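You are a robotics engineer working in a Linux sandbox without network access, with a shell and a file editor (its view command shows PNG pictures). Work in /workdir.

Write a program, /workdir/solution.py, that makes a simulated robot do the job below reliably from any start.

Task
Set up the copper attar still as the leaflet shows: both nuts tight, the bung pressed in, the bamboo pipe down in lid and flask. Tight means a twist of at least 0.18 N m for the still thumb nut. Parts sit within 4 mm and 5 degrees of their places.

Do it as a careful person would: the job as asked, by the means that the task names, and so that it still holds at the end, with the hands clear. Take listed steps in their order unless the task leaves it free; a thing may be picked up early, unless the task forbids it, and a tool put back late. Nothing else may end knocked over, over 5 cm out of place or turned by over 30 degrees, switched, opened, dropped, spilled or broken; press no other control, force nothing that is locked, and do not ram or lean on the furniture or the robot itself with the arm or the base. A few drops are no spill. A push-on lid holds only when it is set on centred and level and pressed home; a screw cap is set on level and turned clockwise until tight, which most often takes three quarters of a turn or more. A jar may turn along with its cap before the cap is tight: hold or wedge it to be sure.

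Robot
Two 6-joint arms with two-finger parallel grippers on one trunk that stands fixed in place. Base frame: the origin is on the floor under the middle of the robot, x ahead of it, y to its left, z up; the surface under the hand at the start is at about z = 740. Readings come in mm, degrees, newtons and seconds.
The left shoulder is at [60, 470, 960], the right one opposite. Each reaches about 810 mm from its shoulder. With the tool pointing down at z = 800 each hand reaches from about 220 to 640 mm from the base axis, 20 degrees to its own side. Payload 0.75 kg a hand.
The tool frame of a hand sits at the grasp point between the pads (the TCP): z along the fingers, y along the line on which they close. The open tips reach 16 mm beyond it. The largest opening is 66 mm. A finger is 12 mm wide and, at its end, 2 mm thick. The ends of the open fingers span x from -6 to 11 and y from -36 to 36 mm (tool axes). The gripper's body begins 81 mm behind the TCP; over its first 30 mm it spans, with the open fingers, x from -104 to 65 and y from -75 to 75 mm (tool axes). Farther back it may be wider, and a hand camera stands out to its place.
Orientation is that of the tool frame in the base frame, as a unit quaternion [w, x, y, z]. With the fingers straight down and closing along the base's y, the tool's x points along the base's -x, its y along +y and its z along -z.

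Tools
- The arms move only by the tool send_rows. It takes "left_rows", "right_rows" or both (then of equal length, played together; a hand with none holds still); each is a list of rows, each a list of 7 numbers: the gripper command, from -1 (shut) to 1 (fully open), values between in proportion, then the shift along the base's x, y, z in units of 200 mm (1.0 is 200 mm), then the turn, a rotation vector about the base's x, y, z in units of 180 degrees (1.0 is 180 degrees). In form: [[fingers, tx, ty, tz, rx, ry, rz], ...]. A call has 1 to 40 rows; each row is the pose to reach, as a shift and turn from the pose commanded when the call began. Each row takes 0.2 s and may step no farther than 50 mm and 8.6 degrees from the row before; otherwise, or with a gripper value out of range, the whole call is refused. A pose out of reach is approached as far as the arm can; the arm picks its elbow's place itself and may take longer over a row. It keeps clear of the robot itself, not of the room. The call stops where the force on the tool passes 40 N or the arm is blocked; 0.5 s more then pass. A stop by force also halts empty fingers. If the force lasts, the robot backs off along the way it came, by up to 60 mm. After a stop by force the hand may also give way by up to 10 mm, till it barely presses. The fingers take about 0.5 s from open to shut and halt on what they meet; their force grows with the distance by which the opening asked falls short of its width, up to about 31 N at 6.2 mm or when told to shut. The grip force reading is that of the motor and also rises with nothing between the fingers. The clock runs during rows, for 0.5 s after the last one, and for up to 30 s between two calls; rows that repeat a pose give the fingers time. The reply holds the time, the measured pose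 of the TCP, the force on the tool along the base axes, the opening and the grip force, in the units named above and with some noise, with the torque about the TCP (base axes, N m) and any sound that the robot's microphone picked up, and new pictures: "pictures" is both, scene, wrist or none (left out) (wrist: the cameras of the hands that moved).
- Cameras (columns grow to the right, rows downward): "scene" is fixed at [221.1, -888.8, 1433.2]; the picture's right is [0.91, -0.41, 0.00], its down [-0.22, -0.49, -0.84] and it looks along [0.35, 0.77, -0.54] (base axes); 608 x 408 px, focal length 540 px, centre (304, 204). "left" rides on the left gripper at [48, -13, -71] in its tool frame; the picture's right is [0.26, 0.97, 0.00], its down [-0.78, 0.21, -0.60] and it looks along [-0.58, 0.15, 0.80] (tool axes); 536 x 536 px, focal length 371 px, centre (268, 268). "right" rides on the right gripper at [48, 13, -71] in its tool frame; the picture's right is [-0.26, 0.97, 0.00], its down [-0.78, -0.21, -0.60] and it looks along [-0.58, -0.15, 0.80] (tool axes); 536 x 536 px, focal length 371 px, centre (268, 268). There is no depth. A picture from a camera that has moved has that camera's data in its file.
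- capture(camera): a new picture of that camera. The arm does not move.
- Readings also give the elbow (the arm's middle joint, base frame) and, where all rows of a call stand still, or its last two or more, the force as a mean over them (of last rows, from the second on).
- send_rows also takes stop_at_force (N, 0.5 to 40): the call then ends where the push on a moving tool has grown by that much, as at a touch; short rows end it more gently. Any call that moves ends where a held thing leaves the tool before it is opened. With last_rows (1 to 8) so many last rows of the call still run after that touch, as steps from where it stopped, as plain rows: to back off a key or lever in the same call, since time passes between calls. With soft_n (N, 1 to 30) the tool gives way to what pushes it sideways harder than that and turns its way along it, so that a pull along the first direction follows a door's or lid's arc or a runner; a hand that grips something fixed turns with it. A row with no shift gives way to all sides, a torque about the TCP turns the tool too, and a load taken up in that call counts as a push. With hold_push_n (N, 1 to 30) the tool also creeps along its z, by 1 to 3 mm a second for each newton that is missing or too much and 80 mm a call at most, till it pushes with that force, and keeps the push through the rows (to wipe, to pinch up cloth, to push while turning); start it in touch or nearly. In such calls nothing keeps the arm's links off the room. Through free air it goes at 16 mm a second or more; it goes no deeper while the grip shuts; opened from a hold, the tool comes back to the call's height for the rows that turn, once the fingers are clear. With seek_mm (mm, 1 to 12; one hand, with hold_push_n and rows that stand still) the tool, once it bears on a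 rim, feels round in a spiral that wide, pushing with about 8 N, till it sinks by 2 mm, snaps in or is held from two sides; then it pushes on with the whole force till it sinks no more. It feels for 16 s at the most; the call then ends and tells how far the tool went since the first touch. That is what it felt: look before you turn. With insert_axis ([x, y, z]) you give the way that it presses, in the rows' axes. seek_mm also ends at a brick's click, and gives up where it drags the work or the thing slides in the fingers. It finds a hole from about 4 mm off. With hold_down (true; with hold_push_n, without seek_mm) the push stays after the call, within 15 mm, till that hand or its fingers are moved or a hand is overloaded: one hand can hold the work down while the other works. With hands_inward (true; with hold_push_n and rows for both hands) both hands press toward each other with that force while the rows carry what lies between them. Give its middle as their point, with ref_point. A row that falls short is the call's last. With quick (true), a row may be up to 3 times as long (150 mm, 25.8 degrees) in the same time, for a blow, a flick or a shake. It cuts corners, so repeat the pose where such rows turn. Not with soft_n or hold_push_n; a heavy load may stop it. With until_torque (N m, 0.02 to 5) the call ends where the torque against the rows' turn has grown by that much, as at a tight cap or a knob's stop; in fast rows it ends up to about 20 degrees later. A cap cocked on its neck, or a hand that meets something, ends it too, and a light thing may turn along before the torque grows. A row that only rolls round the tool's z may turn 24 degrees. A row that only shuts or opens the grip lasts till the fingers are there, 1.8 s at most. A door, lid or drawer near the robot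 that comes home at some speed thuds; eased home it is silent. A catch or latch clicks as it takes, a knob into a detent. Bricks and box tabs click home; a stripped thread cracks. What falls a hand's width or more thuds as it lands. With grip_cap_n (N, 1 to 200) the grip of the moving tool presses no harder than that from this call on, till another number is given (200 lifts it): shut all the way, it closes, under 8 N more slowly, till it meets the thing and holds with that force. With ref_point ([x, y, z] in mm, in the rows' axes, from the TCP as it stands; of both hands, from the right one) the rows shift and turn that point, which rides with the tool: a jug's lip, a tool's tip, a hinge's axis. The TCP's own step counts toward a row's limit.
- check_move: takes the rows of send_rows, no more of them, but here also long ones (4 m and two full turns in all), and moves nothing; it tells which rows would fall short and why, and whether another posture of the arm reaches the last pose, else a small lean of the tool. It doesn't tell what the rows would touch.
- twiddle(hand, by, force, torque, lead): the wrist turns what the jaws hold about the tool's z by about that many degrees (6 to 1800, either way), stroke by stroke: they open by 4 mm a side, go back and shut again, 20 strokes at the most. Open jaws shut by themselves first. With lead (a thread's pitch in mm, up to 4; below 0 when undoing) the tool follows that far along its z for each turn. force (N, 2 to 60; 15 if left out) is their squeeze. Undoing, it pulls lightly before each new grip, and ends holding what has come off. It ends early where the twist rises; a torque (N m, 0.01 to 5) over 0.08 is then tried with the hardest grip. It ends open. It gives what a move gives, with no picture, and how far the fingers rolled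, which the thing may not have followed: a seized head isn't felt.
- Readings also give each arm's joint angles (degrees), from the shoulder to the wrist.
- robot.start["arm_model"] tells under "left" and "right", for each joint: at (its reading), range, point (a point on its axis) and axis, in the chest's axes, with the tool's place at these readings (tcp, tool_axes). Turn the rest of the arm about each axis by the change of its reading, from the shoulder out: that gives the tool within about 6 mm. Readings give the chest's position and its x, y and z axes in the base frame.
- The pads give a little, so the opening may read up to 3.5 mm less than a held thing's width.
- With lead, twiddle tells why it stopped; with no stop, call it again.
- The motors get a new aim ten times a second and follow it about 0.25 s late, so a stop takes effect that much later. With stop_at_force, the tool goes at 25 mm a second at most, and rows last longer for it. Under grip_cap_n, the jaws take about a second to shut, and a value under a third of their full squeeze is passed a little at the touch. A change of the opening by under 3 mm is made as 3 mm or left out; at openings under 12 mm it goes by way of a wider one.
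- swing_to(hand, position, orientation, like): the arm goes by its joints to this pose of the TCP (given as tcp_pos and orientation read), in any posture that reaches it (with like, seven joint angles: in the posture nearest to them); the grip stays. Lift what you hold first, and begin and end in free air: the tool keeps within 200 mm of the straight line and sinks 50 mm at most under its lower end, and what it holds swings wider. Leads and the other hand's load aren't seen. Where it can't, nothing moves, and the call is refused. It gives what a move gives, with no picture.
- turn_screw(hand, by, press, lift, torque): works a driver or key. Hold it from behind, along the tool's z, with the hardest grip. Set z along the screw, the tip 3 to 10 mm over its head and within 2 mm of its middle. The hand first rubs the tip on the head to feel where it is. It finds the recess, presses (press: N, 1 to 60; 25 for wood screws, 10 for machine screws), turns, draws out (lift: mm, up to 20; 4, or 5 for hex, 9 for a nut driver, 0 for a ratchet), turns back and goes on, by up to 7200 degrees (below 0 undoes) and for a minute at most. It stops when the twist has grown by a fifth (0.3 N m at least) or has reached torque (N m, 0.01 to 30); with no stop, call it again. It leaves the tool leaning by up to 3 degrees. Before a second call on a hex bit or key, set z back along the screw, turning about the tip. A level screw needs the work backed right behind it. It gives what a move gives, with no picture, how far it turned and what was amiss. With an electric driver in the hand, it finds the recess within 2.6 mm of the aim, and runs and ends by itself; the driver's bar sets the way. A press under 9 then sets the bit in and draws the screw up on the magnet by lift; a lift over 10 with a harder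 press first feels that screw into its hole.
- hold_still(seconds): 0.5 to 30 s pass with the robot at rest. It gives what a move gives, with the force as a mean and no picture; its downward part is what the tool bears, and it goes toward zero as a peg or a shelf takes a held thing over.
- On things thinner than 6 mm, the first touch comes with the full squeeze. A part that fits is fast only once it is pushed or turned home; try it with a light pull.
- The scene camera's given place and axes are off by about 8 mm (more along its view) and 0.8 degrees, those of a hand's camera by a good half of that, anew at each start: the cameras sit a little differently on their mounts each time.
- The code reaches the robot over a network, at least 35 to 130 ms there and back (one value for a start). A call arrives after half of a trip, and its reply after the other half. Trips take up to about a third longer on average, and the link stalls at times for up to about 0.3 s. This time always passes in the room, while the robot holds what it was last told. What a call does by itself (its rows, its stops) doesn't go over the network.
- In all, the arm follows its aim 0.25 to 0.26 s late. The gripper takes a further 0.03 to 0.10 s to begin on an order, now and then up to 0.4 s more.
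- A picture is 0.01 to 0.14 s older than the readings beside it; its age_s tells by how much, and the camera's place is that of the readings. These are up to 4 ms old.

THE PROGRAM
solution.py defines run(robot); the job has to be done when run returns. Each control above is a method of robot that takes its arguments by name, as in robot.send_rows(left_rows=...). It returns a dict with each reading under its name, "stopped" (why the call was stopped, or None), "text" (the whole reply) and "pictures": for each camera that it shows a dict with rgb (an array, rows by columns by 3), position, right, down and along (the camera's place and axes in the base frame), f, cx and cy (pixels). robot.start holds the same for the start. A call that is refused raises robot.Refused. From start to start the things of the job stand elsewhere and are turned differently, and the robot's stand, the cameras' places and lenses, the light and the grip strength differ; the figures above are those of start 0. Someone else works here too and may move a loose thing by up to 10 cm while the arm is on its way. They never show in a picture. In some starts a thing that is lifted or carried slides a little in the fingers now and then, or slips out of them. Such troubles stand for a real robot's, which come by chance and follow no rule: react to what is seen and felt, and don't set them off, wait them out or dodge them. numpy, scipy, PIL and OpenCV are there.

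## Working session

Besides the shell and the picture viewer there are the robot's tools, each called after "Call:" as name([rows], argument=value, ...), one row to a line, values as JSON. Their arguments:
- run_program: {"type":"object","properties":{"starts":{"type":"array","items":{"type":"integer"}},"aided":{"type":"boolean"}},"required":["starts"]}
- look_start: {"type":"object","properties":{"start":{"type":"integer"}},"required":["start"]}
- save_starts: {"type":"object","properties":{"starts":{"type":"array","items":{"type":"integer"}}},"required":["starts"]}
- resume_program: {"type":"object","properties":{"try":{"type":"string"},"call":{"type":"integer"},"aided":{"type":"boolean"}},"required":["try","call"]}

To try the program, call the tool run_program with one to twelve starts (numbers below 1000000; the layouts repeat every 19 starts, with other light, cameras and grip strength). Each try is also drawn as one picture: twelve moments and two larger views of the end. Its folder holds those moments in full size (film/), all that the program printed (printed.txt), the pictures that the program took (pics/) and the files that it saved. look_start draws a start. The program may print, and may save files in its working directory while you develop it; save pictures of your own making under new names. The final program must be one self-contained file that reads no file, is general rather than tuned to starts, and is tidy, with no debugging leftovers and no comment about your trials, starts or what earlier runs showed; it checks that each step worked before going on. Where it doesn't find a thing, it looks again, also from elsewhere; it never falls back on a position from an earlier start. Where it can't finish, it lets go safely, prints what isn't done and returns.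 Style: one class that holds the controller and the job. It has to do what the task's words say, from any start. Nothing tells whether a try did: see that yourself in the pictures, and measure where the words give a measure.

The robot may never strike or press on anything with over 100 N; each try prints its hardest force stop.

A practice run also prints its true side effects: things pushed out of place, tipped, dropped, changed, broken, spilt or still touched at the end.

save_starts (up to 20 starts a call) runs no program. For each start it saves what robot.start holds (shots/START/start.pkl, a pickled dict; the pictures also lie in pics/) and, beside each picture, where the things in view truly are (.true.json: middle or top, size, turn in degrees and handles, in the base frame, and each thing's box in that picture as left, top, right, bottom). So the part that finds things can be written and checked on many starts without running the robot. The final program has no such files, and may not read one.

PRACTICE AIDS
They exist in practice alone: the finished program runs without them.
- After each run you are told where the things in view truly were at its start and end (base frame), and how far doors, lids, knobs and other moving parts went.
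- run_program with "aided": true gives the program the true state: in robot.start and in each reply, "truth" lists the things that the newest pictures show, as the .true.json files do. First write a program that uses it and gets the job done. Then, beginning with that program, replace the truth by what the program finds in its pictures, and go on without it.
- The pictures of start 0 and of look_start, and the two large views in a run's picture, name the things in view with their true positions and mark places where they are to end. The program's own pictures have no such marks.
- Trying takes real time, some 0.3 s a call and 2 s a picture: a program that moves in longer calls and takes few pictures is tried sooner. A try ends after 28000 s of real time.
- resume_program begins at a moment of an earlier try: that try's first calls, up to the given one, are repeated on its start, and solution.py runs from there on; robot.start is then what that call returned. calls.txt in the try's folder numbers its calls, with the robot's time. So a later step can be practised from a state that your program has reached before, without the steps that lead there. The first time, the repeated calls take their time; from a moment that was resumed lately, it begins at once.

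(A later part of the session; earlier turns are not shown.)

```bash
cd /workdir; cat src/f_class_move.py src/g_class_see.py
```

```text
class StillBuilder:
    """Moves the arms, keeps track of the parts and puts the still together."""

    def __init__(self, robot):
        self.robot = robot
        self.reply = robot.start
        self.arms = [
            Record(name=name, side=side, body=body_points(side), error=np.zeros(18), foot=SAME, tip=SAME,
                   nominal=None, mount=None, lens=None, window=None, grey=None,
                   command=None, aim=None, slack=np.zeros(6), trim=np.zeros(6), in_step=False,
                   parked=True, opening=66.0, held=None, in_hand=None)
            for name, side in (("left", 1), ("right", -1))]
        self.things = {}
        self.built = ["stove"]

    # ------------------------------------------------------------ moving

    def other(self, arm):
        return self.arms[arm is self.arms[0]]

    def reading(self, arm, what):
        return np.array(self.reply[f"{arm.name}_{what}"])

    def read_pose(self, arm):
        pose = shift(*self.reading(arm, "tcp_pos"))
        pose[:3, :3] = Rotation.from_quat(self.reading(arm, "orientation")[[1, 2, 3, 0]]).as_matrix()
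        return pose

    def joints(self, arm):
        return joint_angles(arm.side, self.read_pose(arm))

    def tool(self, arm, joints=None):
        """Where the tool truly is at these joint readings (by default: now)."""
        joints = self.joints(arm) if joints is None else joints
        return arm.foot @ tool_pose(arm.side, joints + arm.error[:6]) @ arm.tip

    @staticmethod
    def solve(arm, poses):
        """The joint readings at which the tool truly has these poses."""
        return joint_angles(arm.side, inverse(arm.foot) @ poses @ inverse(arm.tip)) - arm.error[:6]

    def swing(self, arm, joints):
        """An absolute move through free air, after which the commanded pose is known."""
        pose = tool_pose(arm.side, joints)
        orientation = Rotation.from_matrix(pose[:3, :3]).as_quat()[[3, 0, 1, 2]]
        self.reply = self.robot.swing_to(hand=arm.name, position=pose[:3, 3].tolist(),
                                         orientation=orientation.tolist())
        arm.command, arm.aim, arm.in_step = pose, self.joints(arm), True
        arm.trim = np.zeros(6)

    def send(self, arm, commands, **options):
        """Plays commanded poses as rows."""
        poses = [arm.command]
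        for command in commands:
            poses += self.between(poses[-1], command, 40)
        for first in range(1, len(poses), 20):
            batch = poses[first:first + 20]
            steps = [difference(pose, arm.command) / np.repeat([200, 180], 3) for pose in batch]
            rows = [[float(np.clip(arm.opening / 33 - 1, -1, 1)), *step.tolist()] for step in steps]
            self.reply = self.robot.send_rows(**{f"{arm.name}_rows": rows}, **options)
            arm.command = batch[-1]
            if arm.held:
                self.things[arm.held].pose = self.tool(arm) @ arm.in_hand
            if self.reply["stopped"] or "out of reach" in self.reply["text"]:
                reason = self.reply["stopped"] or "out of reach"
                arm.command, arm.aim, arm.in_step = self.read_pose(arm), self.joints(arm), False
                arm.held = None if "left the tool" in reason else arm.held
                raise RuntimeError(f"the {arm.name} arm stopped: {reason}")

    def follow(self, arm, path, rest=1, **options):
        """Goes through joint readings, a row for each, allowing for sag and friction."""
        commands = []
        for joints in path:
            arm.slack = np.clip(arm.slack + (joints - arm.aim) / 0.6, -1, 1)
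            arm.aim = joints
            sag, friction = servo_lag(joints)
            commands.append(tool_pose(arm.side, joints - sag + friction * arm.slack + arm.trim))
        self.send(arm, commands + commands[-1:] * rest, **options)

    @staticmethod
    def between(start, goal, pace):
        """Poses on the straight way to the goal, at most pace mm or a fifth as many degrees apart."""
        way = difference(goal, start)
        count = int(max(length(way[:3]), 5 * length(way[3:])) / pace) + 1
        return [about(start[:3, 3], motion(way * (k + 1) / count)) @ start for k in range(count)]

    def glide(self, arm, goal, pace=8, **options):
        """Moves the tool along a straight line, as far as the joints allow."""
        poses = np.array(self.between(self.tool(arm, arm.aim), goal, pace))
        self.follow(arm, np.clip(self.solve(arm, poses), JOINT_LOW - 2, JOINT_HIGH + 2), **options)

    def rise(self, arm, by, pace=6):
        self.glide(arm, shift(z=by) @ self.tool(arm, arm.aim), pace)

    def steer(self, arm, goal, keys):
        """Trims the joints towards a pose. The large joints move in jerks, so the wrist does the fine work."""
        joints = self.joints(arm)
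        error, screws = self.solve(arm, goal) - joints, joint_screws(arm.side, joints + arm.error[:6])
        sideways = [(screws[:, :3] + np.cross(screws[:, 3:], key))[:, :2] for key in apply(goal, keys)]
        effect = np.hstack([*sideways, 20 * screws[:, 3:]]).T
        reaches = [length((apply(pose, -HAND * UP) - shoulder(arm.side))[:2]) for pose in (goal, self.tool(arm))]
        change = error * np.repeat([abs(error[0]) > 0.2, np.ptp(reaches) > 2.5, 0], [1, 2, 3])
        change[3:] = np.linalg.lstsq(effect[:, 3:], effect @ (error - change), rcond=None)[0]
        arm.slack = np.where(change * arm.slack < -0.05, 0.2 * np.sign(change), arm.slack)
        arm.trim = np.clip(arm.trim + np.repeat([0.7, 0.5], 3) * change, -4, 4)

    def push(self, arm):
        """About how many newtons the shoulder or the elbow presses down with, beyond its friction."""
        joints = self.joints(arm)
        sag, friction = servo_lag(joints)
        strain = joint_angles(arm.side, arm.command) + sag - friction - joints
        frames = joint_frames(arm.side, joints)
        levers = [max(length((frames[-1] - frames[k])[:2, 3]), 200) for k in (1, 2)]
        return (JOINT_STIFFNESS * (strain[1:3] - (0.2, 15 / joints[2])) / levers).max()

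    def lower(self, arm, goal, end, keys, within=np.inf):
        """Lowers the tool to a height over a pose, or till it is borne; tells the height that it reached.

        On the way it steers its key points to within this distance of their plumb lines.
        """
        def offsets(joints=None):
            return apply(self.tool(arm, joints), keys) - apply(goal, keys)

        aimed, height, behind = offsets(arm.aim)[:, Z].mean(), offsets()[:, Z].mean(), 0.0
        for count in range(22):
            step = min(height - end, max(0.6 * (height - end), 1.5), 3 if behind else 16 if count else 6)
            step *= not -2.5 < step < 0.8
            aimed -= step
            self.glide(arm, shift(z=aimed) @ goal, 4)
            before, height = height, offsets()[:, Z].mean()
            behind = behind + step - (before - height) if before - height < 0.6 * step and step > 0 else 0.0
            DEBUG and print(" %.1f/%.1f%s" % (height, length(offsets()[:, :2]).max(), "!%d" % self.push(arm) if self.push(arm) > 1 else ""), end="")
            if behind > 12 or behind > 3 and self.push(arm) > 3:
                break
            if -2.5 < height - end < 0.8 and length(offsets()[:, :2]).max() < within + 0.05 * count:
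                break
            if np.isfinite(within):
                self.steer(arm, shift(z=height) @ goal, keys)
        DEBUG and print(" |", end="")
        return height

    def set_fingers(self, arm, opening):
        arm.opening = opening
        self.send(arm, [arm.command] * 3)

    def limbs(self, arm):
        """The arm as things, which block views and ways."""
        tool, gap = self.tool(arm), self.reading(arm, "finger_gap")
        return [Record(shape=FOREARM_SHAPE, pose=joint_frames(arm.side, self.joints(arm))[3]),
                Record(shape=HAND_SHAPE, pose=tool),
                *(Record(shape=FINGER_SHAPE, pose=tool @ turn(Z, angle) @ shift(y=gap / 2)) for angle in (0, 180))]

    def free_room(self, *left_out, beside=None):
        """Height maps of the table, without some things and with a wide berth round an arm."""
        things = [thing for name, thing in self.things.items() if name not in left_out]
        if beside and not beside.parked:
            things += [Record(shape=limb.shape, pose=shift(x, y) @ limb.pose)
                       for limb in self.limbs(beside)[:2] for x in (-20, 20) for y in (-20, 20)]
        return height_maps(things)

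    def hand_clearance(self, arm, maps, poses, joints):
        """How clear the hand, its load and the forearm stay at each pose."""
        points = [arm.body, finger_points(self.reading(arm, "finger_gap") if arm.held else 66)]
        if arm.held:
            points.append(apply(arm.in_hand, self.things[arm.held].shape.points[::4]))
        return clearance(maps, np.hstack([carried(poses, np.vstack(points)), forearm_points(poses, joints)]))

    def raised(self, arm, joints, height):
        """The posture with the tool lifted to a height, and drawn in where the arm is too short."""
        pose = self.tool(arm, joints)
        pose[Z, 3] = max(pose[Z, 3], height)
        inward = -turn(Z, joints[0])[:3, X]
        while self.solve(arm, pose)[2] < min(JOINT_LOW[2], joints[2] - 0.1):
            pose = shift(*inward * 3) @ pose
        return np.clip(self.solve(arm, pose), JOINT_LOW - 2, JOINT_HIGH + 2)

    def route(self, arm, goal, height, pace):
        """Joint readings, a row apart, that lead up to a height, across and down to the goal."""
        stops = np.array([arm.aim, self.raised(arm, arm.aim, height), self.raised(arm, goal, height), goal])
        path = []
        for start, end in zip(stops, stops[1:]):
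            way = difference(self.tool(arm, end), self.tool(arm, start))
            extent = max(length(way[:3]), 5 * length(way[3:]), 4 * abs(end - start).max())
            even = np.linspace(0, 1, 2 + int(1.3 * extent / pace))[1:, None]
            path += list(start + (end - start) * (even - 0.05 * np.sin(2 * np.pi * even)))

    def travel(self, arm, goal, alone=True):
        """Takes the hand to a pose by the lowest route that keeps clear of things."""
        if alone and not self.other(arm).held:
            self.park(self.other(arm))
        arm.parked = False
        if not arm.in_step:
            self.rise(arm, 50)
            self.swing(arm, arm.aim)
        maps, routes = self.free_room(arm.held, beside=self.other(arm)), []
        joints = np.clip(self.solve(arm, goal), JOINT_LOW - 2, JOINT_HIGH + 2)
        for height in TABLE + np.arange(0, 401, 40):
            path = np.vstack([arm.aim, self.route(arm, joints, height, 12)])
            kept = self.hand_clearance(arm, maps, np.array([self.tool(arm, q) for q in path]), path)
            steps = np.arange(len(kept))
            wanted = np.minimum(np.minimum(kept[0] + steps, kept[-1] + steps[::-1]) - 2, MARGINS[-1])
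            routes.append((np.maximum(wanted - kept, 0).sum(), height))
            if routes[-1][0] == 0:
                break
        arm.trim = np.zeros(6)
        self.follow(arm, self.route(arm, joints, min(routes)[1], 24 if arm.held else 38))

    def park(self, arm):
        if not arm.parked:
            self.travel(arm, reach_pose(arm.side, *PARKED), alone=False)
            arm.parked = True

    # ------------------------------------------------------------ seeing

    def photograph(self, arm):
        picture = self.robot.capture(camera=arm.name)["pictures"][arm.name]
        if arm.mount is None:
            arm.mount = arm.nominal = inverse(self.read_pose(arm)) @ camera_pose(picture)
        joints = joint_angles(arm.side, camera_pose(picture) @ inverse(arm.nominal))
        view = Record(arm=arm, joints=joints, gap=self.reading(arm, "finger_gap"), rgb=picture["rgb"],
                      lens=np.array([picture["f"], picture["cx"] - 0.5, picture["cy"] - 0.5]),
                      blinds=self.limbs(self.other(arm)), distances={})
        if arm.grey is not None:
            self.develop(view)
        return view

    @staticmethod
    def develop(view):
        """Adds what the searches work on; the colour flags are 0 where the fingers hide the scene."""
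        view.image = cv2.GaussianBlur(16 * np.sqrt(view.rgb.astype(np.float32)), (0, 0), 0.7)
        view.flags = colour_flags(view.rgb, view.arm.grey) * ~finger_mask(view.arm.mount, view)

    def camera(self, view):
        return self.tool(view.arm, view.joints) @ view.arm.mount

    def calibrate_camera(self, arm):
        """Finds how the camera sits on the hand, from the fingers against the wall."""
        fits = []
        for place in FACING_WALL:
            self.travel(arm, reach_pose(arm.side, *place))
            views = []
            for opening in (20, 43, 66):
                self.set_fingers(arm, opening)
                views.append(self.photograph(arm))
            fits.append(fit_mount(views, arm.mount))
            if fits[-1][1] > 0.85:
                break
        arm.mount = max(fits, key=lambda fit: fit[1])[0]
        arm.lens, arm.window = views[-1].lens, np.uint8(~finger_mask(arm.mount, views[-1]))

    def survey(self, arm):
        """Pictures of the arm's half of the table, from many sides."""
        views = []
        for place in SURVEY:
            pose = reach_pose(arm.side, *place)[None]
            if self.hand_clearance(arm, self.free_room(), pose, self.solve(arm, pose))[0] == MARGINS[-1]:
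                self.travel(arm, pose[0])
                views.append(self.photograph(arm))
        return views

    def edges_in(self, view, name, border=-4):
        """The points of a thing's outline that a picture should show, a few pixels apart."""
        thing, camera = self.things[name], self.camera(view)
        eye, turned_by = camera[:3, 3], thing.pose[:3, :3].T
        points, tangents, outward, colours, rim = outline(thing.shape, apply(inverse(thing.pose), eye))
        points = apply(thing.pose, points)
        local = apply(inverse(camera), points)
        pixels, scale = project(view.lens, local), view.lens[0] / np.maximum(local[:, Z], 1)
        use = (local[:, Z] > 20) & (abs(pixels - view.lens[1:]) < view.lens[1:] + border).all(axis=1)
        use = np.flatnonzero(use & (np.arange(len(use)) * 0.618 % 1 < scale * EDGE_STEP / 2.5))
        if border < 0 and len(use):
            use = use[sample(view.flags, pixels[use, None])[:, 0] > 0]
        for other in (*self.things.values(), *view.blinds):
            to_eye = eye - points[use]
            use = use[first_hit(other, points[use], unit(to_eye)) > length(to_eye)]
        normals = edge_normals(view.lens, local[use], tangents[use] @ turned_by @ camera[:3, :3])
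        inward = -(normals * local[use, :2]).sum(axis=1) / local[use, Z]
        slopes = np.c_[normals, inward] @ camera[:3, :3].T * scale[use, None]
        sign = np.where((slopes * (outward[use] @ turned_by)).sum(axis=1) < 0, -1, 1)[:, None]
< truncated lines 281-317 >
...p.concatenate([arm.error / ARM_ERROR_SPREAD for arm in self.arms])
        for reach in reaches:
            rows = []
            for view, (k, group) in itertools.product(views, enumerate(groups)):
                arm, first = view.arm, 18 * (view.arm.side < 0)
                screws = np.vstack([joint_screws(arm.side, view.joints + arm.error[:6]),
                                    frame_screws(shift(*shoulder(arm.side))),
                                    frame_screws(self.tool(arm, view.joints))])
                for name in group.names:
                    seen, offsets, weights = self.match(view, name, reach)
                    pull = np.c_[seen.slopes, np.cross(seen.points, seen.slopes)]
                    slopes = np.zeros((seen.count, len(spread)))
                    slopes[:, first:first + 18] = -pull @ screws.T
                    slopes[:, 36 + 6 * k:42 + 6 * k] = pull @ frame_screws(group.frame).T
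                    rows.append((slopes * spread, offsets, weights))
            step = robust_step(*map(np.concatenate, zip(*rows)), state, max(0.6, reach / 5))
            state += step
            step *= spread
            for arm, change in zip(self.arms, step[:36].reshape(2, 18)):
                arm.error = arm.error + change
                arm.foot, arm.tip = about(shoulder(arm.side), motion(arm.error[6:12])), motion(arm.error[12:])
            for group, change in zip(groups, step[36:].reshape(-1, 6)):
                moved = group.frame @ motion(change) @ inverse(group.frame)
                group.frame = moved @ group.frame
                for name in group.names:
                    self.things[name].pose = moved @ self.things[name].pose

    def strays(self, view, name, poses, limit):
        """For each of many poses, how far a thing's outline strays from the picture's edges."""
        seen = self.edges_in(view, name)
        if seen.count < 8:
            return 0
        use = np.arange(0, seen.count, 1 + seen.count // 160)
        own = apply(inverse(self.things[name].pose), seen.points[use])
        pixels = project(view.lens, carried(inverse(self.camera(view)) @ poses, own))
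        column, row = np.clip(pixels + 0.5, 0, len(view.rgb) - 1).astype(int).transpose(2, 0, 1)
        facing = np.round(np.arctan2(*seen.normals[use].T[::-1]) * 8 / np.pi).astype(int) % 8
        apart = np.zeros(row.shape)
        for colours in set(seen.colours[use]):
            if colours not in view.distances:
                view.distances[colours] = edge_distances(view, colours)
            those = seen.colours[use] == colours
            apart[:, those] = view.distances[colours][facing[those], row[:, those], column[:, those]]
        costs = np.where(sample(view.flags, pixels) > 0, np.minimum(apart / (1.5 + limit * seen.scale[use]), 1), 0.7)
        return costs @ np.where(seen.rim[use], 1, 0.5)

    def hunt(self, views, group):
        """Searches widely round a group's pose, in ever narrower rounds of random trials."""
        chance, kept = np.random.default_rng(0), np.zeros((30, 6))
        starts = {name: self.things[name].pose for name in group.names}
        for width in 0.65 ** np.arange(8):
            trials = np.vstack([kept, np.repeat(kept, 80, axis=0) + chance.normal(size=(2400, 6)) * width])
            moves = np.tile(SAME, (len(trials), 1, 1))
            moves[:, :3, 3] = trials[:, :3] * group.spread[:3]
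            moves[:, :3, :3] = Rotation.from_rotvec(trials[:, 3:] * group.spread[3:], degrees=True).as_matrix()
            moves = group.frame @ moves @ inverse(group.frame)
            costs = length(trials) + sum(self.strays(view, name, moves @ starts[name], 6 * width)
                                         for view in views for name in starts)
            kept = trials[np.argsort(costs)[:30]]
            for name, start in starts.items():
                self.things[name].pose = moves[costs.argmin()] @ start

    def refit(self, views, names, spread, frame=None):
        """Fits things that have probably stayed put, but may have moved as one; tells how well they then show."""
        def place(poses):
            for name, pose in zip(names, poses):
                self.things[name].pose = pose

        starts, results = [self.things[name].pose for name in names], []
        for freedom in (0.1, 1, 3):
            place(starts)
            if freedom >= 1:
                self.hunt(views, self.group(names, spread * freedom, frame))
            self.fit(views, [self.group(names, spread * 0.15, frame)], (4, 3, 3))
            results.append((self.agreement(views, *names) - 0.03 * min(freedom, 2),
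                            [self.things[name].pose for name in names]))
            score, poses = max(results, key=lambda result: result[0])
            if freedom >= 1 and score > SURE - 0.1:
                break
        DEBUG and print("  " + names[0], [round(float(r[0]), 2) for r in results], end="")
        place(poses)
        return score

    def suppose(self, name, pose):
        self.things[name] = Record(shape=shape_of(name), pose=pose)

    def likely_poses(self, views, name, attitudes, count):
        """Where on the table the pictures' colours fit a thing's ground plan, in any of the attitudes."""
        shape, layers = shape_of(name), {}
        cameras = [inverse(self.camera(view)) for view in views]
        yaws = turn(Z, np.arange(0, shape.period or 1, 5))
        poses = [yaw @ attitude for attitude in attitudes for yaw in yaws]
        best, which = np.zeros(VOTE_CELLS, np.float32), np.zeros(VOTE_CELLS, int)
        for k, pose in enumerate(poses):
            score = np.zeros(VOTE_CELLS, np.float32)
            marks = plan_marks(shape, pose)
            for colour, height, inside, outside in marks:
                if (colour, height) not in layers:
                    layers[colour, height] = colour_layer(views, cameras, colour, TABLE + height)
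                for (i, j), add in ((inside, np.add), (outside, np.subtract)):
                    add(score, layers[colour, height][i:i + VOTE_CELLS[0], j:j + VOTE_CELLS[1]], out=score)
            score /= len(marks)
            which[score > best] = k
            best = np.maximum(best, score)
        peaks = np.argwhere((best == cv2.dilate(best, np.ones((9, 9), np.uint8))) & (best > 0.06))
        peaks = sorted(peaks, key=lambda peak: -best[tuple(peak)])[:count]
        return [shift(*VOTE_CORNER + VOTE_CELL * peak, TABLE) @ poses[which[tuple(peak)]] for peak in peaks]

    def find_landmark(self, views, name):
        """A rough place for a large thing, from pictures whose cameras may be degrees off."""
        guesses = []
        for view in views[::2]:
            guesses += [pose for pose in self.likely_poses([view], name, [SAME], 1)
                        if all(length(difference(pose, guess)) > 40 for guess in guesses)]

        def support(pose):
            self.suppose(name, pose)
            scores = (best_shift(view.flags, self.edges_in(view, name, 50), 50)[1] for view in views)
            return 0 if self.overlaps(name, 0.5) else sum(score ** 2 for score in scores)

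        if guesses:
            self.suppose(name, max(guesses, key=support))

    def overlaps(self, name, share):
        """Whether a thing's middle is nearer to another's than this share of their sizes."""
        thing = self.things[name]
        return any(length((apply(other.pose, other.shape.middle) - apply(thing.pose, thing.shape.middle))[:2])
                   < share * 2 * min(other.shape.radius, thing.shape.radius)
                   for other in self.things.values() if other is not thing)

    def calibrate_arms(self, views):
        """Finds the joints' true zeros, as those with which all pictures agree on the landmarks."""
        for arm in self.arms:
            own = [view for view in views if view.arm is arm]
            table = [(x, y, TABLE) for x in range(260, 640, 12) for y in range(-560, 561, 12)]
            greys = np.vstack([sample(view.rgb * ~finger_mask(arm.mount, view)[..., None],
                                      project(view.lens, apply(inverse(self.camera(view)), table))[None])[0]
                               for view in own])
            arm.grey = table_grey(greys[greys.min(axis=1) > 0])
            for view in own:
                self.develop(view)
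        for name in LANDMARKS:
            self.find_landmark(views, name)
        self.fit(views, [self.group([name], SLIDING) for name in self.things], (60, 30, 14, 8, 5), calibrate=True)

    def best_pose(self, views, name, guesses, spread, reaches, enough=1.0):
        """Fits a thing from each guess and keeps the best; tells how well that agrees with the pictures."""
        best, best_pose = 0.0, None
        for guess in guesses:
            self.suppose(name, guess)
            before, score = -1.0, 0.25
            while score > before + 0.05:
                self.fit(views, [self.group([name], spread)], reaches)
                before, score = score, self.agreement(views, name)
                if score > SURE:
                    break
            if best_pose is None or score > best:
                best, best_pose = score, self.things[name].pose
            if best > enough:
                break
        if best_pose is not None:
            self.suppose(name, best_pose)
        return best

    def find_attitude(self, views, name):
        """Tries a thing that may have tipped over every way up, where it lies."""
        thing = self.things[name]
        views = sorted(views, key=lambda view: -self.edges_in(view, name).count)[:4]
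        tips = [SAME, turn(Y, 180)] + [turn(Z, yaw) @ turn(Y, tilt) for tilt in (47, 95) for yaw in range(0, 360, 45)]
        middle = apply(thing.pose, thing.shape.middle)
        guesses = [shift(*middle) @ tip @ shift(*-thing.shape.middle) for tip in tips]
        score = self.best_pose(views, name, guesses, TUMBLING, (12, 7, 5, 3))
        if lean(self.things[name].pose) > 15:
            return score
        middle = apply(self.things[name].pose, thing.shape.middle)
        return self.best_pose(views, name, [shift(*middle - thing.shape.middle)], SLIDING + (0, 0, 5, 0, 0, 0), (4, 3))

    def find(self, views, name):
        """Searches the pictures for a thing anywhere on the table; tells whether it was found."""
        self.things.pop(name, None)
        heights, points = self.free_room()[0], shape_of(name).points

        def stands_free(pose):
            placed = apply(pose, points)
            return (placed[:, Z] < heights[map_cells(placed)] - 2).mean() < 0.3

        guesses = self.likely_poses(views, name, [shift(z=z) for z in STANDS_AT.get(name, (0,))], 30)
        guesses = list(filter(stands_free, guesses))[:8]
        if name in NUTS:
            results = []
            for guess in guesses[:4]:
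                if self.best_pose(views, name, [guess], SLIDING + (0, 0, 5, 0, 0, 0), (8, 4)) > 0.2:
                    self.find_attitude(views, name)
                results.append((self.agreement(views, name), self.things[name].pose))
                if results[-1][0] > SURE:
                    break
            score, self.things[name].pose = max(results, key=lambda result: result[0])
        else:
            flips = turn(Z, [0, 180] if shape_of(name).period == 360 else [0])
            guesses = [guess @ flip for guess in guesses for flip in flips]
            score = self.best_pose(views, name, guesses, SLIDING, (8, 4), SURE)
        if score < SEEN:
            self.things.pop(name, None)
        return score >= SEEN

    def viewpoints(self, arm, name, taken, elevation):
        """Tool poses from which the arm can look at a thing, and how much each would show."""
        thing = self.things[name]
        middle = apply(thing.pose, thing.shape.middle)
        ahead = middle - shoulder(arm.side)
        facing = shift(*middle) @ turn(Z, np.degrees(np.arctan2(ahead[Y], ahead[X])))
        poses = np.array([facing @ turn(X, roll) @ turn(Y, -tilt) @ turn(Z, yaw) @ DOWN
                          @ shift(*-apply(arm.mount, np.multiply(sight, distance + thing.shape.radius)))
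                          for roll in (-20, 0, 20) for tilt in (-20, 0, 15, 30, 45)
                          for yaw in (-150, -100, -60, -30, 0, 30, 60, 100, 150)
                          for distance in (120, 170, 260) for sight in (UP, (0, -0.28, 0.96))])
        joints = self.solve(arm, poses)
        poses, joints = poses[joint_room(joints) > 0], joints[joint_room(joints) > 0]
        if not len(poses):
            return []
        eyes = (poses @ arm.mount)[:, :3, 3]
        points = apply(thing.pose, thing.shape.points[::1 + len(thing.shape.points) // 60])
        rays = unit(eyes[:, None] - points).reshape(-1, 3)
        shown = sample(arm.window, project(arm.lens, carried(inverse(poses @ arm.mount), points))).ravel() > 0
        for other in (*self.things.values(), *self.limbs(self.other(arm))):
            if other is not thing:
                shown &= np.isinf(first_hit(other, np.tile(points, (len(eyes), 1)), rays))
        directions = unit(eyes - middle)
        worth = shown.reshape(len(eyes), len(points)).mean(axis=1) - length(eyes - middle) / 700
        worth -= abs(directions[:, Z] - np.sin(np.radians(elevation))) + abs(joints - arm.aim).max(axis=1) / 1000
        for view in taken:
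            worth -= 0.5 * np.maximum(0, 1 - length(directions - unit(self.camera(view)[:3, 3] - middle)) / 0.9)
        maps = self.free_room(beside=self.other(arm) if self.other(arm).held else None)
        clear = self.hand_clearance(arm, maps, poses, joints) == MARGINS[-1]
        return [(value, arm, pose) for value, pose in zip(worth[clear], poses[clear])]

    def look_at(self, name, views, count=1, elevation=55):
        """Adds close pictures of a thing's place, each from a new side."""
        for _ in range(count):
            choices = [choice for arm in self.arms if not arm.held
                       for choice in self.viewpoints(arm, name, views, elevation)]
            if choices:
                _, arm, pose = max(choices, key=lambda choice: choice[0] - 0.1 * choice[1].parked)
                arm.opening = 66
                self.travel(arm, pose)
                views = views + [self.photograph(arm)]
        return views

    def take_stock(self):
        """Calibrates cameras and arms, and finds everything on the table."""
        views = []
        for arm in self.arms:
            self.swing(arm, self.solve(arm, reach_pose(arm.side, *PARKED)))
        for arm in reversed(self.arms):
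            self.calibrate_camera(arm)
            views += self.survey(arm)
        self.calibrate_arms(views)
        self.things = {}
        for name in [name for name in SHAPES if name != "nut"]:
            self.find(views, name)
        self.fit(views, [self.group([name], SLIDING) for name in self.things], (6, 4, 3), calibrate=True)
        for name in NUTS:
            self.find(views, name)
        return views
```

```bash
cd /workdir; cat src/h_class_work.py src/z_run.py; cat dev/build.sh dev/hooks.py dev/sub.py
```

```text
    # ------------------------------------------------------------ planning

    def posture_costs(self, arm, maps, poses, stroke, opening):
        """How awkward each tool pose is, with a straight stroke upward from it (inf: impossible)."""
        joints, costs = self.solve(arm, poses), np.full(poses.shape[:-2], np.inf)
        room = np.minimum(joint_room(joints), joint_room(self.solve(arm, shift(z=stroke) @ poses)))
        tilt = lean(poses @ DOWN)
        able = (room > 0) & (tilt < 62)
        costs[able] = (tilt[able] / 22) ** 2 + 20 / (1 + room[able]) + crowding(maps, poses[able], arm.body, opening)
        costs[able] += np.where(clearance(maps, forearm_points(poses[able], joints[able])) < 10, np.inf, 0)
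        return costs

    def grasp_costs(self, name, maps, poses, stroke):
        """Posture costs of a part's grasps, by arm, grip, tilt and yaw."""
        return np.array([[self.posture_costs(arm, maps, tools, stroke, hold.opening)
                          for tools, hold in zip(poses, GRIPS[name.split()[0]])] for arm in self.arms])

    def seat_pose(self, name):
        base = self.things[SEATS[name].base].pose
        if name == "pipe":
            span = base[:3, 3] - apply(self.things["lid"].pose, 50 * UP)
            base = shift(*base[:3, 3]) @ turn(Z, np.degrees(np.arctan2(span[Y], span[X])))
        return base @ SEATS[name].at

    def free_spots(self, name, maps):
        """Places on the table with room to set a part down, spread over what the arms reach."""
        room = cv2.distanceTransform((maps[0] < TABLE + 1).astype(np.uint8), cv2.DIST_L2, 5) * CELL
        needed = length(shape_of(name).points[:, :2]).max() + 10
        spots = []
        for x, y in itertools.product((230, 390), range(-560, 560, 160)):
            block_of = np.stack(np.meshgrid(x + np.arange(0, 160, 8), y + np.arange(0, 160, 8)), axis=-1).reshape(-1, 2)
            spare = np.minimum(room[map_cells(block_of)], block_of[:, X] - 190) - needed
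            if spare.max() > 0:
                spots.append(shift(*block_of[np.minimum(spare, 50).argmax()], TABLE))
        return spots

    def plan(self, name, aside=False):
        """Chooses arm and grasp for taking a part to its seat, or to a spot from where that works better."""
        thing, maps = self.things[name], self.free_room(name)
        if not thing.shape.period:
            level = np.cross(UP, thing.pose[:3, Z]) @ thing.pose[:3, :3]
            thing.pose = thing.pose @ turn(Z, np.degrees(np.arctan2(level[Y], level[X])))
        grasps, own = grasps_of(name)
        period = thing.shape.period
        picking = own + self.grasp_costs(name, maps, thing.pose @ grasps, 40)
        seated = shift(z=SEATS[name].short) @ self.seat_pose(name)
        placing = self.grasp_costs(name, maps, seated @ grasps, SEATS[name].top + HOVER)
        placing = best_by_symmetry(placing, period)
        options = [] if aside else [(picking + placing, None)]
        if aside or options[0][0].min() > picking.min() + placing.min() + 5 or np.isinf(options[0][0].min()):
            for spot in self.free_spots(name, maps):
                there = self.grasp_costs(name, maps, spot @ grasps, 40)
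                for yaw in range(0, period or 1, 10):
                    turned_there = np.roll(there, -yaw // 10, axis=-1)
                    onward = (own + turned_there + placing).min() - own.min() + 4
                    options.append((picking + best_by_symmetry(turned_there, period) + onward, spot @ turn(Z, yaw)))
        costs, spot = min(options, key=lambda option: option[0].min(), default=(np.array(np.inf), None))
        if np.isinf(costs.min()):
            raise RuntimeError(f"no grasp takes the {name} to its place")
        choice = np.unravel_index(costs.argmin(), costs.shape)
        return Record(arm=self.arms[choice[0]], hold=GRIPS[name.split()[0]][choice[1]],
                      grasp=grasps[choice[1:]], spot=spot, cost=costs.min())

    # ------------------------------------------------------------ handling

    def confirm(self, arm, name):
        """Looks at a part from where the hand is, and corrects its place."""
        before = self.things[name].pose
        if self.best_pose([self.photograph(arm)], name, [before], SLIDING, (10, 6, 4)) < SEEN:
            self.things[name].pose = before
            raise RuntimeError(f"the {name} isn't where it was")

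    def pick(self, name, plan):
        arm = plan.arm
        arm.opening = 66
        self.travel(arm, shift(z=40) @ self.things[name].pose @ plan.grasp)
        self.confirm(arm, name)
        arm.opening = plan.hold.opening
        self.lower(arm, self.things[name].pose @ plan.grasp, 6, FINGERTIPS, 2)
        self.confirm(arm, name)
        self.lower(arm, self.things[name].pose @ plan.grasp, 0, FINGERTIPS, 0.8)
        self.set_fingers(arm, plan.hold.width + 3)
        self.set_fingers(arm, 0)
        self.check_grip(name, plan)
        in_hand = inverse(self.tool(arm)) @ self.things[name].pose
        arm.held, arm.in_hand = name, shift(y=-apply(in_hand @ plan.grasp, FINGERTIPS)[:, Y].mean()) @ in_hand
        self.rise(arm, 40, 5)
        self.check_grip(name, plan)

    def check_grip(self, name, plan):
        if abs(self.reading(plan.arm, "finger_gap") + 1.5 - plan.hold.width) > 4.5:
            raise RuntimeError(f"the {name} isn't in the fingers")

    def let_go(self, arm, opening):
        gap = self.reading(arm, "finger_gap")
        arm.held = None
        self.set_fingers(arm, gap + 4)
        self.set_fingers(arm, max(opening, gap + 8))
        self.rise(arm, 50)

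    def stack(self, name):
        """A part, with those that shift along with it."""
        return [name] + [part for stack in STACKS if name in stack for part in stack if part in self.built and part != name]

    def measure(self, arm, bases):
        """Sees, with each camera at hand, where the held part and what it goes onto truly are."""
        views = [self.photograph(each) for each in self.arms if not each.parked]
        for base in bases:
            self.refit(views, self.stack(base), NUDGED)
        name, tool = arm.held, self.tool(arm)
        score = self.refit(views, [name], IN_FINGERS, tool @ shift(*FINGERTIPS.mean(axis=0)))
        if score < SEEN - 0.1:
            raise RuntimeError(f"the {name} doesn't show in the fingers")
        arm.in_hand = inverse(tool) @ self.things[name].pose

    def handiest(self, arm, goal, stroke, opening):
        """Of the turns that leave the held part the same at its goal, the one that suits the arm best."""
        spins = turn(Z, np.arange(0, 360, shape_of(arm.held).period or 5))
        costs = self.posture_costs(arm, self.free_room(arm.held), goal @ spins @ inverse(arm.in_hand), stroke, opening)
        if np.isinf(costs.min()):
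            raise RuntimeError(f"the {arm.held} sits too awkwardly in the fingers")
        return spins[costs.argmin()]

    def set_down(self, arm, spot, opening):
        tool = spot @ self.handiest(arm, spot, HOVER, opening) @ inverse(arm.in_hand)
        self.travel(arm, shift(z=HOVER + 10) @ tool)
        self.lower(arm, tool, 3, FINGERTIPS, 3)
        self.lower(arm, tool, -5, FINGERTIPS)
        self.let_go(arm, opening)

    def misfit(self, name):
        """How far a part is from its seat: sideways, in height, and by its lean."""
        offset = inverse(self.seat_pose(name)) @ self.things[name].pose
        keys = SEATS[name].keys
        sideways = length((apply(offset, keys)[:, None] - keys)[..., :2]).min(axis=1).max()
        return sideways, (apply(offset, keys) - keys)[:, Z].mean(), lean(offset)

    def sits(self, name, short=0.0):
        sideways, height, slant = self.misfit(name)
        DEBUG and print("  misfit %.1f z%.1f t%.1f" % (sideways, height, slant))
        return sideways < 3.5 and -3 < height < short + 2.5 and slant < 4

    def put_in(self, name, plan):
        """Threads the held part into its seat, and keeps hold of it till it is seen to be there."""
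        arm, place = plan.arm, SEATS[name]
        bases = ["lid"] * (name in (*NUTS, "pipe")) + [place.base]
        hover = place.top + HOVER
        spin = self.handiest(arm, shift(z=place.short) @ self.seat_pose(name), hover, plan.hold.opening)

        def goal():
            return self.seat_pose(name) @ spin @ inverse(arm.in_hand)

        def down_to(height, within=np.inf):
            return self.lower(arm, goal(), height, apply(arm.in_hand, place.keys), within) < height + 2

        self.travel(arm, shift(z=hover) @ goal())
        self.check_grip(name, plan)
        self.look_at(name, [Record(arm=arm, joints=arm.aim)], elevation=25)
        for _ in range(5):
            self.measure(arm, bases)
            if place.play < 2:
                down_to(place.gate + 8, 1.5)
                self.measure(arm, bases)
            if down_to(place.gate + 2.5, 0.4 * place.play):
                down_to(place.short, 1.2 if place.play >= 2 or place.short else np.inf)
            self.measure(arm, bases)
            if self.sits(name, place.gate - 6 if name in (*NUTS, "bung") else place.short):
                return
            self.glide(arm, shift(z=hover - self.misfit(name)[1] + 4) @ self.tool(arm, arm.aim), 5)
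            arm.trim = np.zeros(6)
        raise RuntimeError(f"the {name} doesn't go into its seat")

    def inspect(self, name):
        """Looks at a part that has been let go; tells whether it is in its seat."""
        views = self.look_at(name, [self.photograph(arm) for arm in self.arms if not arm.parked])
        score = self.refit(views, [name], IN_SEAT)
        return self.sits(name) and score > SEEN

    def stroke_for(self, name, lowest):
        """The arm and the grasps, in turning order, that make the best stroke on a nut at this place."""
        maps, options = self.free_room(name), []
        for arm, tilt, skew in itertools.product(self.arms, np.arange(-45, 46, 2.5), (0, -10, 10)):
            grasps = turn(Z, -np.arange(0, 360, STROKE_STEP)) @ shift(z=11.5) @ turn(X, skew) @ turn(Y, -tilt) @ HANGING
            poses = shift(*lowest) @ grasps
            costs = self.posture_costs(arm, maps, poses, 5, NUT_OPENING) + abs(tilt) / 5 + abs(skew) / 2
            joints = self.solve(arm, poses)
            costs[abs(joints - np.roll(joints, 1, axis=0)).max(axis=1) > 3 * STROKE_STEP] = np.inf
            for first in np.flatnonzero(np.isfinite(costs)):
                order = (first + np.arange(280 // STROKE_STEP)) % len(costs)
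                total = np.maximum.accumulate(costs[order])[1:] + 800 / STROKE_STEP / np.arange(1, len(order))
                options.append((total.min(), arm, grasps[order[:total.argmin() + 2]]))
        cost, *choice = min(options, key=lambda option: option[0], default=[np.inf])
        if np.isinf(cost):
            raise RuntimeError(f"no hand can turn the {name}")
        return choice

    def screw(self, name, turns):
        """Turns a nut clockwise, stroke by stroke, by so many turns; tells whether it came tight first."""
        nut = self.things[name]
        arm, stroke = self.stroke_for(name, nut.pose[:3, 3] - UP * min(PITCH * turns, self.misfit(name)[1]))
        middle = len(stroke) // 2 * (len(stroke) * STROKE_STEP < 180)
        arm.opening, unseen = 44, 1.0
        self.travel(arm, shift(*nut.pose[:3, 3] + 25 * UP) @ stroke[middle])
        self.track_nut(arm, name)
        self.lower(arm, shift(*nut.pose[:3, 3]) @ stroke[middle], 1, FINGERTIPS, 1.8)
        self.follow(arm, self.solve(arm, shift(*nut.pose[:3, 3]) @ stroke[middle::-1]))
        while turns > 0.02:
            if unseen > 0.4 or length(self.pot_shift()) > 1.5:
                unseen = 0.0
                self.track_nut(arm, name)
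            poses = shift(*nut.pose[:3, 3]) @ stroke[:1 + int(np.ceil(360 * turns / STROKE_STEP))]
            self.lower(arm, poses[0], 1, FINGERTIPS, 1.5)
            self.set_fingers(arm, 0)
            self.check_grip(name, Record(arm=arm, hold=GRIPS["nut"][0]))
            turned_by = (len(poses) - 1) * STROKE_STEP / 360
            poses[:, :3, 3] -= np.linspace(0, 1, len(poses))[:, None] * (self.pot_shift() + (1 + PITCH * turned_by) * UP)
            try:
                self.follow(arm, self.solve(arm, poses[1:]), until_torque=TIGHT)
            except RuntimeError:
                DEBUG and print(self.reply["stopped"], self.reading(arm, "torque"), turns)
                self.let_go(arm, NUT_OPENING)
                return True
            DEBUG and print(" end", np.round(self.tool(arm)[:3, 3] - poses[-1][:3, 3], 1), self.reading(arm, "torque")[Z], self.reading(arm, "finger_gap"), np.round(nut.pose[:3, 3], 1))
            turns, unseen = turns - turned_by, unseen + turned_by
            arm.opening = NUT_OPENING + max(0, 10 - lean(stroke[0] @ DOWN) / 3)
            self.follow(arm, [arm.aim, *self.solve(arm, shift(*nut.pose[:3, 3]) @ stroke[len(poses) - 1::-1])])
        self.rise(arm, 40)
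        return False

    def track_nut(self, arm, name):
        """Sees where a nut is now; pot and lid have slid along with it."""
        before = self.things[name].pose
        self.refit([self.photograph(arm)], [name], ON_STUD)
        for part in (*self.stack(name)[1:], "lid"):
            self.things[part].pose = shift(*(self.things[name].pose - before)[:2, 3]) @ self.things[part].pose

    def pot_shift(self):
        """How far the pot has slid along its lugs, from the middle of the stove."""
        seat_pose = self.seat_pose("pot")
        return seat_pose[:3, Y] * (inverse(seat_pose) @ self.things["pot"].pose)[Y, 3]


def run(robot):
    StillBuilder(robot).run()
#!/bin/bash
# concatenates the sources; with an argument, solution.py becomes a dev wrapper round that experiment
cd /workdir; cat src/*.py > dev/still.py
if [ -n "$1" ]; then (cat dev/still.py; echo; echo "import sys; sys.path.insert(0,'/workdir/dev'); from logw import Logged"; cat dev/hooks.py dev/$1) > solution.py; else cp dev/still.py solution.py; fi
python3 -m py_compile solution.py; wc -l solution.py

# ---- dev hooks
import time as _t, pickle as _pk
DEBUG=True
np.set_printoptions(suppress=True,linewidth=200)
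_N={'clay stove':'stove','spirit burner':'burner','still pot':'pot','steam sieve':'sieve','petal basket':'basket','sealing ring':'ring','still lid':'lid','cooling tub':'tub','receiver flask':'flask','bamboo pipe':'pipe','still thumb nut':'nut','cork bung':'bung','nut holder':'holder','pipe holder':'rack','leaflet':'leaflet'}
def _f(a,n=1): return '('+','.join('%.*f'%(n,x) for x in a)+')'
_LOG=open('dev.txt','w')
_print=print
def print(*a,**k): _print(*a,**k,file=_LOG,flush=True)
def _state(b): return dict(arms=[dict(vars(a)) for a in b.arms],things={n:t.pose for n,t in b.things.items()},rest={k:v for k,v in vars(b).items() if k not in('arms','things','robot','reply')})
def save(b,tag):
    _pk.dump(_state(b),open('state_%s.pkl'%tag,'wb'));print('\n== saved',tag,'call',b.robot.n,'t=%d'%b.reply['time_s'],'cpu %d'%_t.process_time())
def restore(b,f):
    s=_pk.load(open(f,'rb'))
    for a,d in zip(b.arms,s['arms']): vars(a).update(d);a.body=body_points(a.side)
    for n,p in s['things'].items(): b.suppose(n,p)
    vars(b).update(s['rest'])
def _wrap(name,show):
    f=getattr(StillBuilder,name)
    def g(self,*a,**k):
        try: r=f(self,*a,**k)
        except RuntimeError:
            if name in('confirm','measure'): _snap(self,'FAIL '+name,2)
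            raise
        show(self,r,*a,**k);return r
    setattr(StillBuilder,name,g)
_last={}
_V=open('views.pkl','wb')
def _snap(b,tag,n=1):
    _pk.dump((tag,b.robot.n,_state(b),[(c,v.arm.name,v.joints,v.gap,v.lens,[x.pose for x in v.blinds]) for c,v in _last['v'][-n:]]),_V);_V.flush()
_wrap('photograph',lambda b,r,*a:_last.update(v=(_last.get('v',[])+[(b.robot.n,r)])[-4:]))
_wrap('agreement',lambda b,r,*a:_last.update(s=r))
_wrap('plan',lambda b,r,n,*a,**k:print(' plan',n,r.arm.name,'cost %.1f'%r.cost,'tilt %.0f'%lean(r.grasp@DOWN),'w',r.hold.width,'at',_f(b.things[n].pose[:3,3],0),'lean %.0f'%lean(b.things[n].pose),'' if r.spot is None else 'via'+_f(r.spot[:2,3],0)) or _last.update(g=r.grasp))
_wrap('confirm',lambda b,r,a,n:print('  confirm#%d %.2f'%(b.robot.n,_last['s']),end='') or _snap(b,'confirm '+n))
_wrap('pick',lambda b,r,n,p:print('  gap',b.reading(p.arm,'finger_gap')))
_P=shift(3,0,13)
_wrap('measure',lambda b,r,a,*k:print('  hold#%d'%(b.robot.n),_f(difference(inverse(_P)@a.in_hand@_last.get('g',inverse(a.in_hand))@_P,SAME))) or _snap(b,'hold '+a.held,2))
_wrap('inspect',lambda b,r,n:print('  inspect#%d %.2f'%(b.robot.n,_last['s']),r) or _snap(b,'inspect '+n,3))
def _sound(b,r,*a,**k):
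    for k,v in b.reply.items():
        if 'sound' in k or 'heard' in k: print('  SOUND#%d'%b.robot.n,v)
_wrap('send',_sound)
import os
os.chdir('/workdir/src')
def sub(f,a,b,c=1):
    f=[x for x in os.listdir('.') if x.startswith(f) and x.endswith('.py')][0]
    s=open(f).read();assert a in s,(f,a);open(f,'w').write(s.replace(a,b,c))
def cut(f,a,z,b):
    "replace from a up to (not including) z"
    f=[x for x in os.listdir('.') if x.startswith(f) and x.endswith('.py')][0]
    s=open(f).read();i=s.index(a);j=s.index(z,i+1) if z else len(s);open(f,'w').write(s[:i]+b+s[j:])
```

```bash
cd /workdir; sed -n 62,108p src/g_class_see.py; cat dev/x_a.py dev/x_n.py dev/x_n2.py dev/logw.py dev/sh.py
```

```text
            to_eye = eye - points[use]
            use = use[first_hit(other, points[use], unit(to_eye)) > length(to_eye)]
        normals = edge_normals(view.lens, local[use], tangents[use] @ turned_by @ camera[:3, :3])
        inward = -(normals * local[use, :2]).sum(axis=1) / local[use, Z]
        slopes = np.c_[normals, inward] @ camera[:3, :3].T * scale[use, None]
        sign = np.where((slopes * (outward[use] @ turned_by)).sum(axis=1) < 0, -1, 1)[:, None]
        return Record(points=points[use], pixels=pixels[use], normals=normals * sign, slopes=slopes * sign,
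                      colours=colours[use], rim=rim[use], scale=scale[use], count=len(use))

    def match(self, view, name, reach):
        """How far the picture's edges lie from a thing's outline, and the weight of each finding."""
        seen = self.edges_in(view, name, reach if reach > 10 else -4)
        if seen.count < 8:
            return seen, np.zeros(seen.count), np.zeros(seen.count)
        if reach > 10:
            moved, score = best_shift(view.flags, seen, reach)
            return seen, seen.normals @ moved, np.full(seen.count, max(score - 0.2, 0) / seen.count)
        offsets, found = find_edges(view.image, seen.pixels, seen.normals, reach, 5, view.flags, seen.colours)
        return seen, offsets, found * np.where(seen.rim, 1, 0.5) / (2 + 0.5 * seen.scale ** 2)

    def agreement(self, views, *names):
        """The share of the things' outlines that the pictures show where they should be."""
        agreeing, total = 0, 5
        for view, name in itertools.product(views, names):
            seen, offsets, weights = self.match(view, name, 4)
            worth = np.where(seen.rim, 1, 0.3)
            agreeing += worth[(weights > 0) & (abs(offsets) < 0.8 + 0.5 * seen.scale)].sum()
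            total += worth.sum()
        return agreeing / total

    def group(self, names, spread, frame=None):
        """Things that a fit moves as one, by about this spread along and round the frame's axes."""
        first = self.things[names[0]]
        if frame is None:
            frame = shift(*apply(first.pose, first.shape.middle))
            spread = spread * (1, 1, 1, 1, 1, first.shape.period > 0 or lean(first.pose) > 15)
        return Record(names=names, spread=np.array(spread, float), frame=frame)

    def fit(self, views, groups, reaches, calibrate=False):
        """Moves groups of things, and if asked the arms' errors, till outlines lie on the pictures' edges."""
        spread = np.concatenate([ARM_ERROR_SPREAD * calibrate] * 2 + [group.spread for group in groups])
        state = np.zeros(len(spread))
        state[:36] = np.concatenate([arm.error / ARM_ERROR_SPREAD for arm in self.arms])
        for reach in reaches:
            rows = []
            for view, (k, group) in itertools.product(views, enumerate(groups)):
                arm, first = view.arm, 18 * (view.arm.side < 0)
def run(robot):
    b=StillBuilder(Logged(robot));V=b.take_stock()
    print({n:round(float(b.agreement(V,n)),2) for n in b.things},[(_f(b.things[n].pose[:3,3]),int(lean(b.things[n].pose))) for n in NUTS if n in b.things])
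    for n in SEATS:
        save(b,n)
        if n in NUTS: break
        for k in range(3):
          try:
            p=b.plan(n);b.pick(n,p)
            if p.spot is not None: b.set_down(p.arm,p.spot,p.hold.opening);continue
            b.put_in(n,p);b.let_go(p.arm,p.hold.opening);b.inspect(n);b.built.append(n);break
          except RuntimeError as e:
            print('TROUBLE',e)
            if 'left the tool' in str(e): p.arm.held=None
            if p.arm.held: return
            if not b.find(b.look_at(n,[],3),n): return
def _tr(b,arm,what='nut'):
    r=b.robot.capture(camera=arm.name);t=r['truth'];t=t['things'] if isinstance(t,dict) else t
    print('  truth',[(x['name'][-4:],_f(x['centre']),x.get('yaw'),x.get('tilt')) for x in t if (what in x['name'] or 'pot' in x['name']) and x['centre'][2]>800])
def run(robot):
    b=StillBuilder(Logged(robot));restore(b,'/workdir/runs/018_start0/state_nut 1.pkl')
    n='nut 1'
    for k in range(2):
        V=b.look_at(n,[],2,40);print('att',b.find_attitude(V,n));_snap(b,'att',2)
        p=b.plan(n);b.pick(n,p)
        if p.spot is None: break
        b.measure(p.arm,[]);b.set_down(p.arm,p.spot,p.hold.opening)
    save(b,'held')
    b.put_in(n,p);_tr(b,p.arm)
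    save(b,'on')
    arm=p.arm;gap=b.reading(arm,'finger_gap');arm.held=None;b.set_fingers(arm,gap+4);b.set_fingers(arm,42);_tr(b,arm)
    print(b.reply['text'])
    save(b,'open')
def _tr(b,arm,what='nut'):
    r=b.robot.capture(camera=arm.name);t=r['truth'];t=t['things'] if isinstance(t,dict) else t
    print('  truth',[(x['name'][-4:],_f(x['centre']),x.get('yaw'),x.get('tilt')) for x in t if (what in x['name'] or 'pot' in x['name']) and x['centre'][2]>800])
def run(robot):
    b=StillBuilder(Logged(robot));restore(b,'/workdir/runs/026_start0/state_end.pkl')
    arm=b.arms[0]
    def look():
        V=b.look_at('lid',[],2,35)
        for n in ('lid','pot',*NUTS): b.refit(V,[n],IN_SEAT)
        _snap(b,'look',2)
        print([(n,_f(b.misfit(n))) for n in ('pot','lid',*NUTS)],b.pot_shift());_tr(b,arm)
    look()
    print(b.screw('nut 2',3.5));_tr(b,arm)
    save(b,'near')
    for n in ('nut 2','nut 1','nut 2','nut 1','nut 2'):
        print(n,b.screw(n,2));_tr(b,arm)
    look()
    save(b,'end')
import pickle, os, numpy as np
class Logged:
    """dev wrapper: logs all calls and replies (pictures without pixels) to log.pkl"""
    def __init__(s,robot):
        s._r=robot; s.start=robot.start; s.Refused=robot.Refused; s.n=0
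        s._f=open('log.pkl','wb'); s._put('start',{},robot.start)
    def _put(s,name,kw,r):
        r=dict(r)
        if r.get('pictures'):
            import cv2
            r['pictures']={k:{a:(b if a!='rgb' else cv2.imencode('.png',b[...,::-1],[cv2.IMWRITE_PNG_COMPRESSION,1])[1]) for a,b in v.items()} for k,v in r['pictures'].items()}
        pickle.dump((s.n,name,kw,r),s._f); s._f.flush()
    def __getattr__(s,name):
        f=getattr(s._r,name)
        def g(**kw):
            r=f(**kw)
            if name!='check_move': s.n+=1
            s._put(name,kw,r); return r
        return g
def load(d):
    import cv2,glob
    if isinstance(d,int): d=glob.glob('/workdir/runs/%03d_*'%d)[0]
    out=[]
    with open(d+'/log.pkl','rb') as f:
        while True:
            try: e=pickle.load(f)
            except EOFError: break
            for v in (e[3].get('pictures') or {}).values(): v['rgb']=np.ascontiguousarray(cv2.imdecode(v['rgb'],1)[...,::-1])
            out.append(e)
    return out
"""sh.py run call... : overlays of the snapshots"""
from off import *
def snaps(d):
    d='/workdir/runs/'+d;f=open(d+'/views.pkl','rb');pics={e[0]:e[3]['pictures'] for e in load(d) if e[1]=='capture'};out={}
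    while True:
        try: tag,n,s,vs=pickle.load(f)
        except EOFError: return out
        b=StillBuilder(Record(start={}))
        for a,x in zip(b.arms,s['arms']): vars(a).update(x)
        for k,p in s['things'].items(): b.suppose(k,p)
        vars(b).update(s['rest'])
        for c,a,q,gap,lens,bl in vs:
            v=Record(arm=b.arms[a=='right'],joints=q,gap=gap,lens=lens,rgb=pics[c][a]['rgb'],tag=tag,n=c,distances={},blinds=[Record(shape=x,pose=p) for x,p in zip((FOREARM_SHAPE,HAND_SHAPE,FINGER_SHAPE,FINGER_SHAPE),bl)]);out[c]=(b,v)
if __name__=='__main__':
    ims=[];lab=[];sc=float(os.environ.get('SC',1))
    for a in sys.argv[1:]:
        if 'start' in a: S=snaps(a);continue
        b,v=S[max(k for k in S if k<=int(a))];b.develop(v);ims.append(draw(b,v,sc));lab.append('%d %s'%(v.n,v.tag))
    mont(ims,'../v/m.png',int(os.environ.get('C',3)),1,lab)
```

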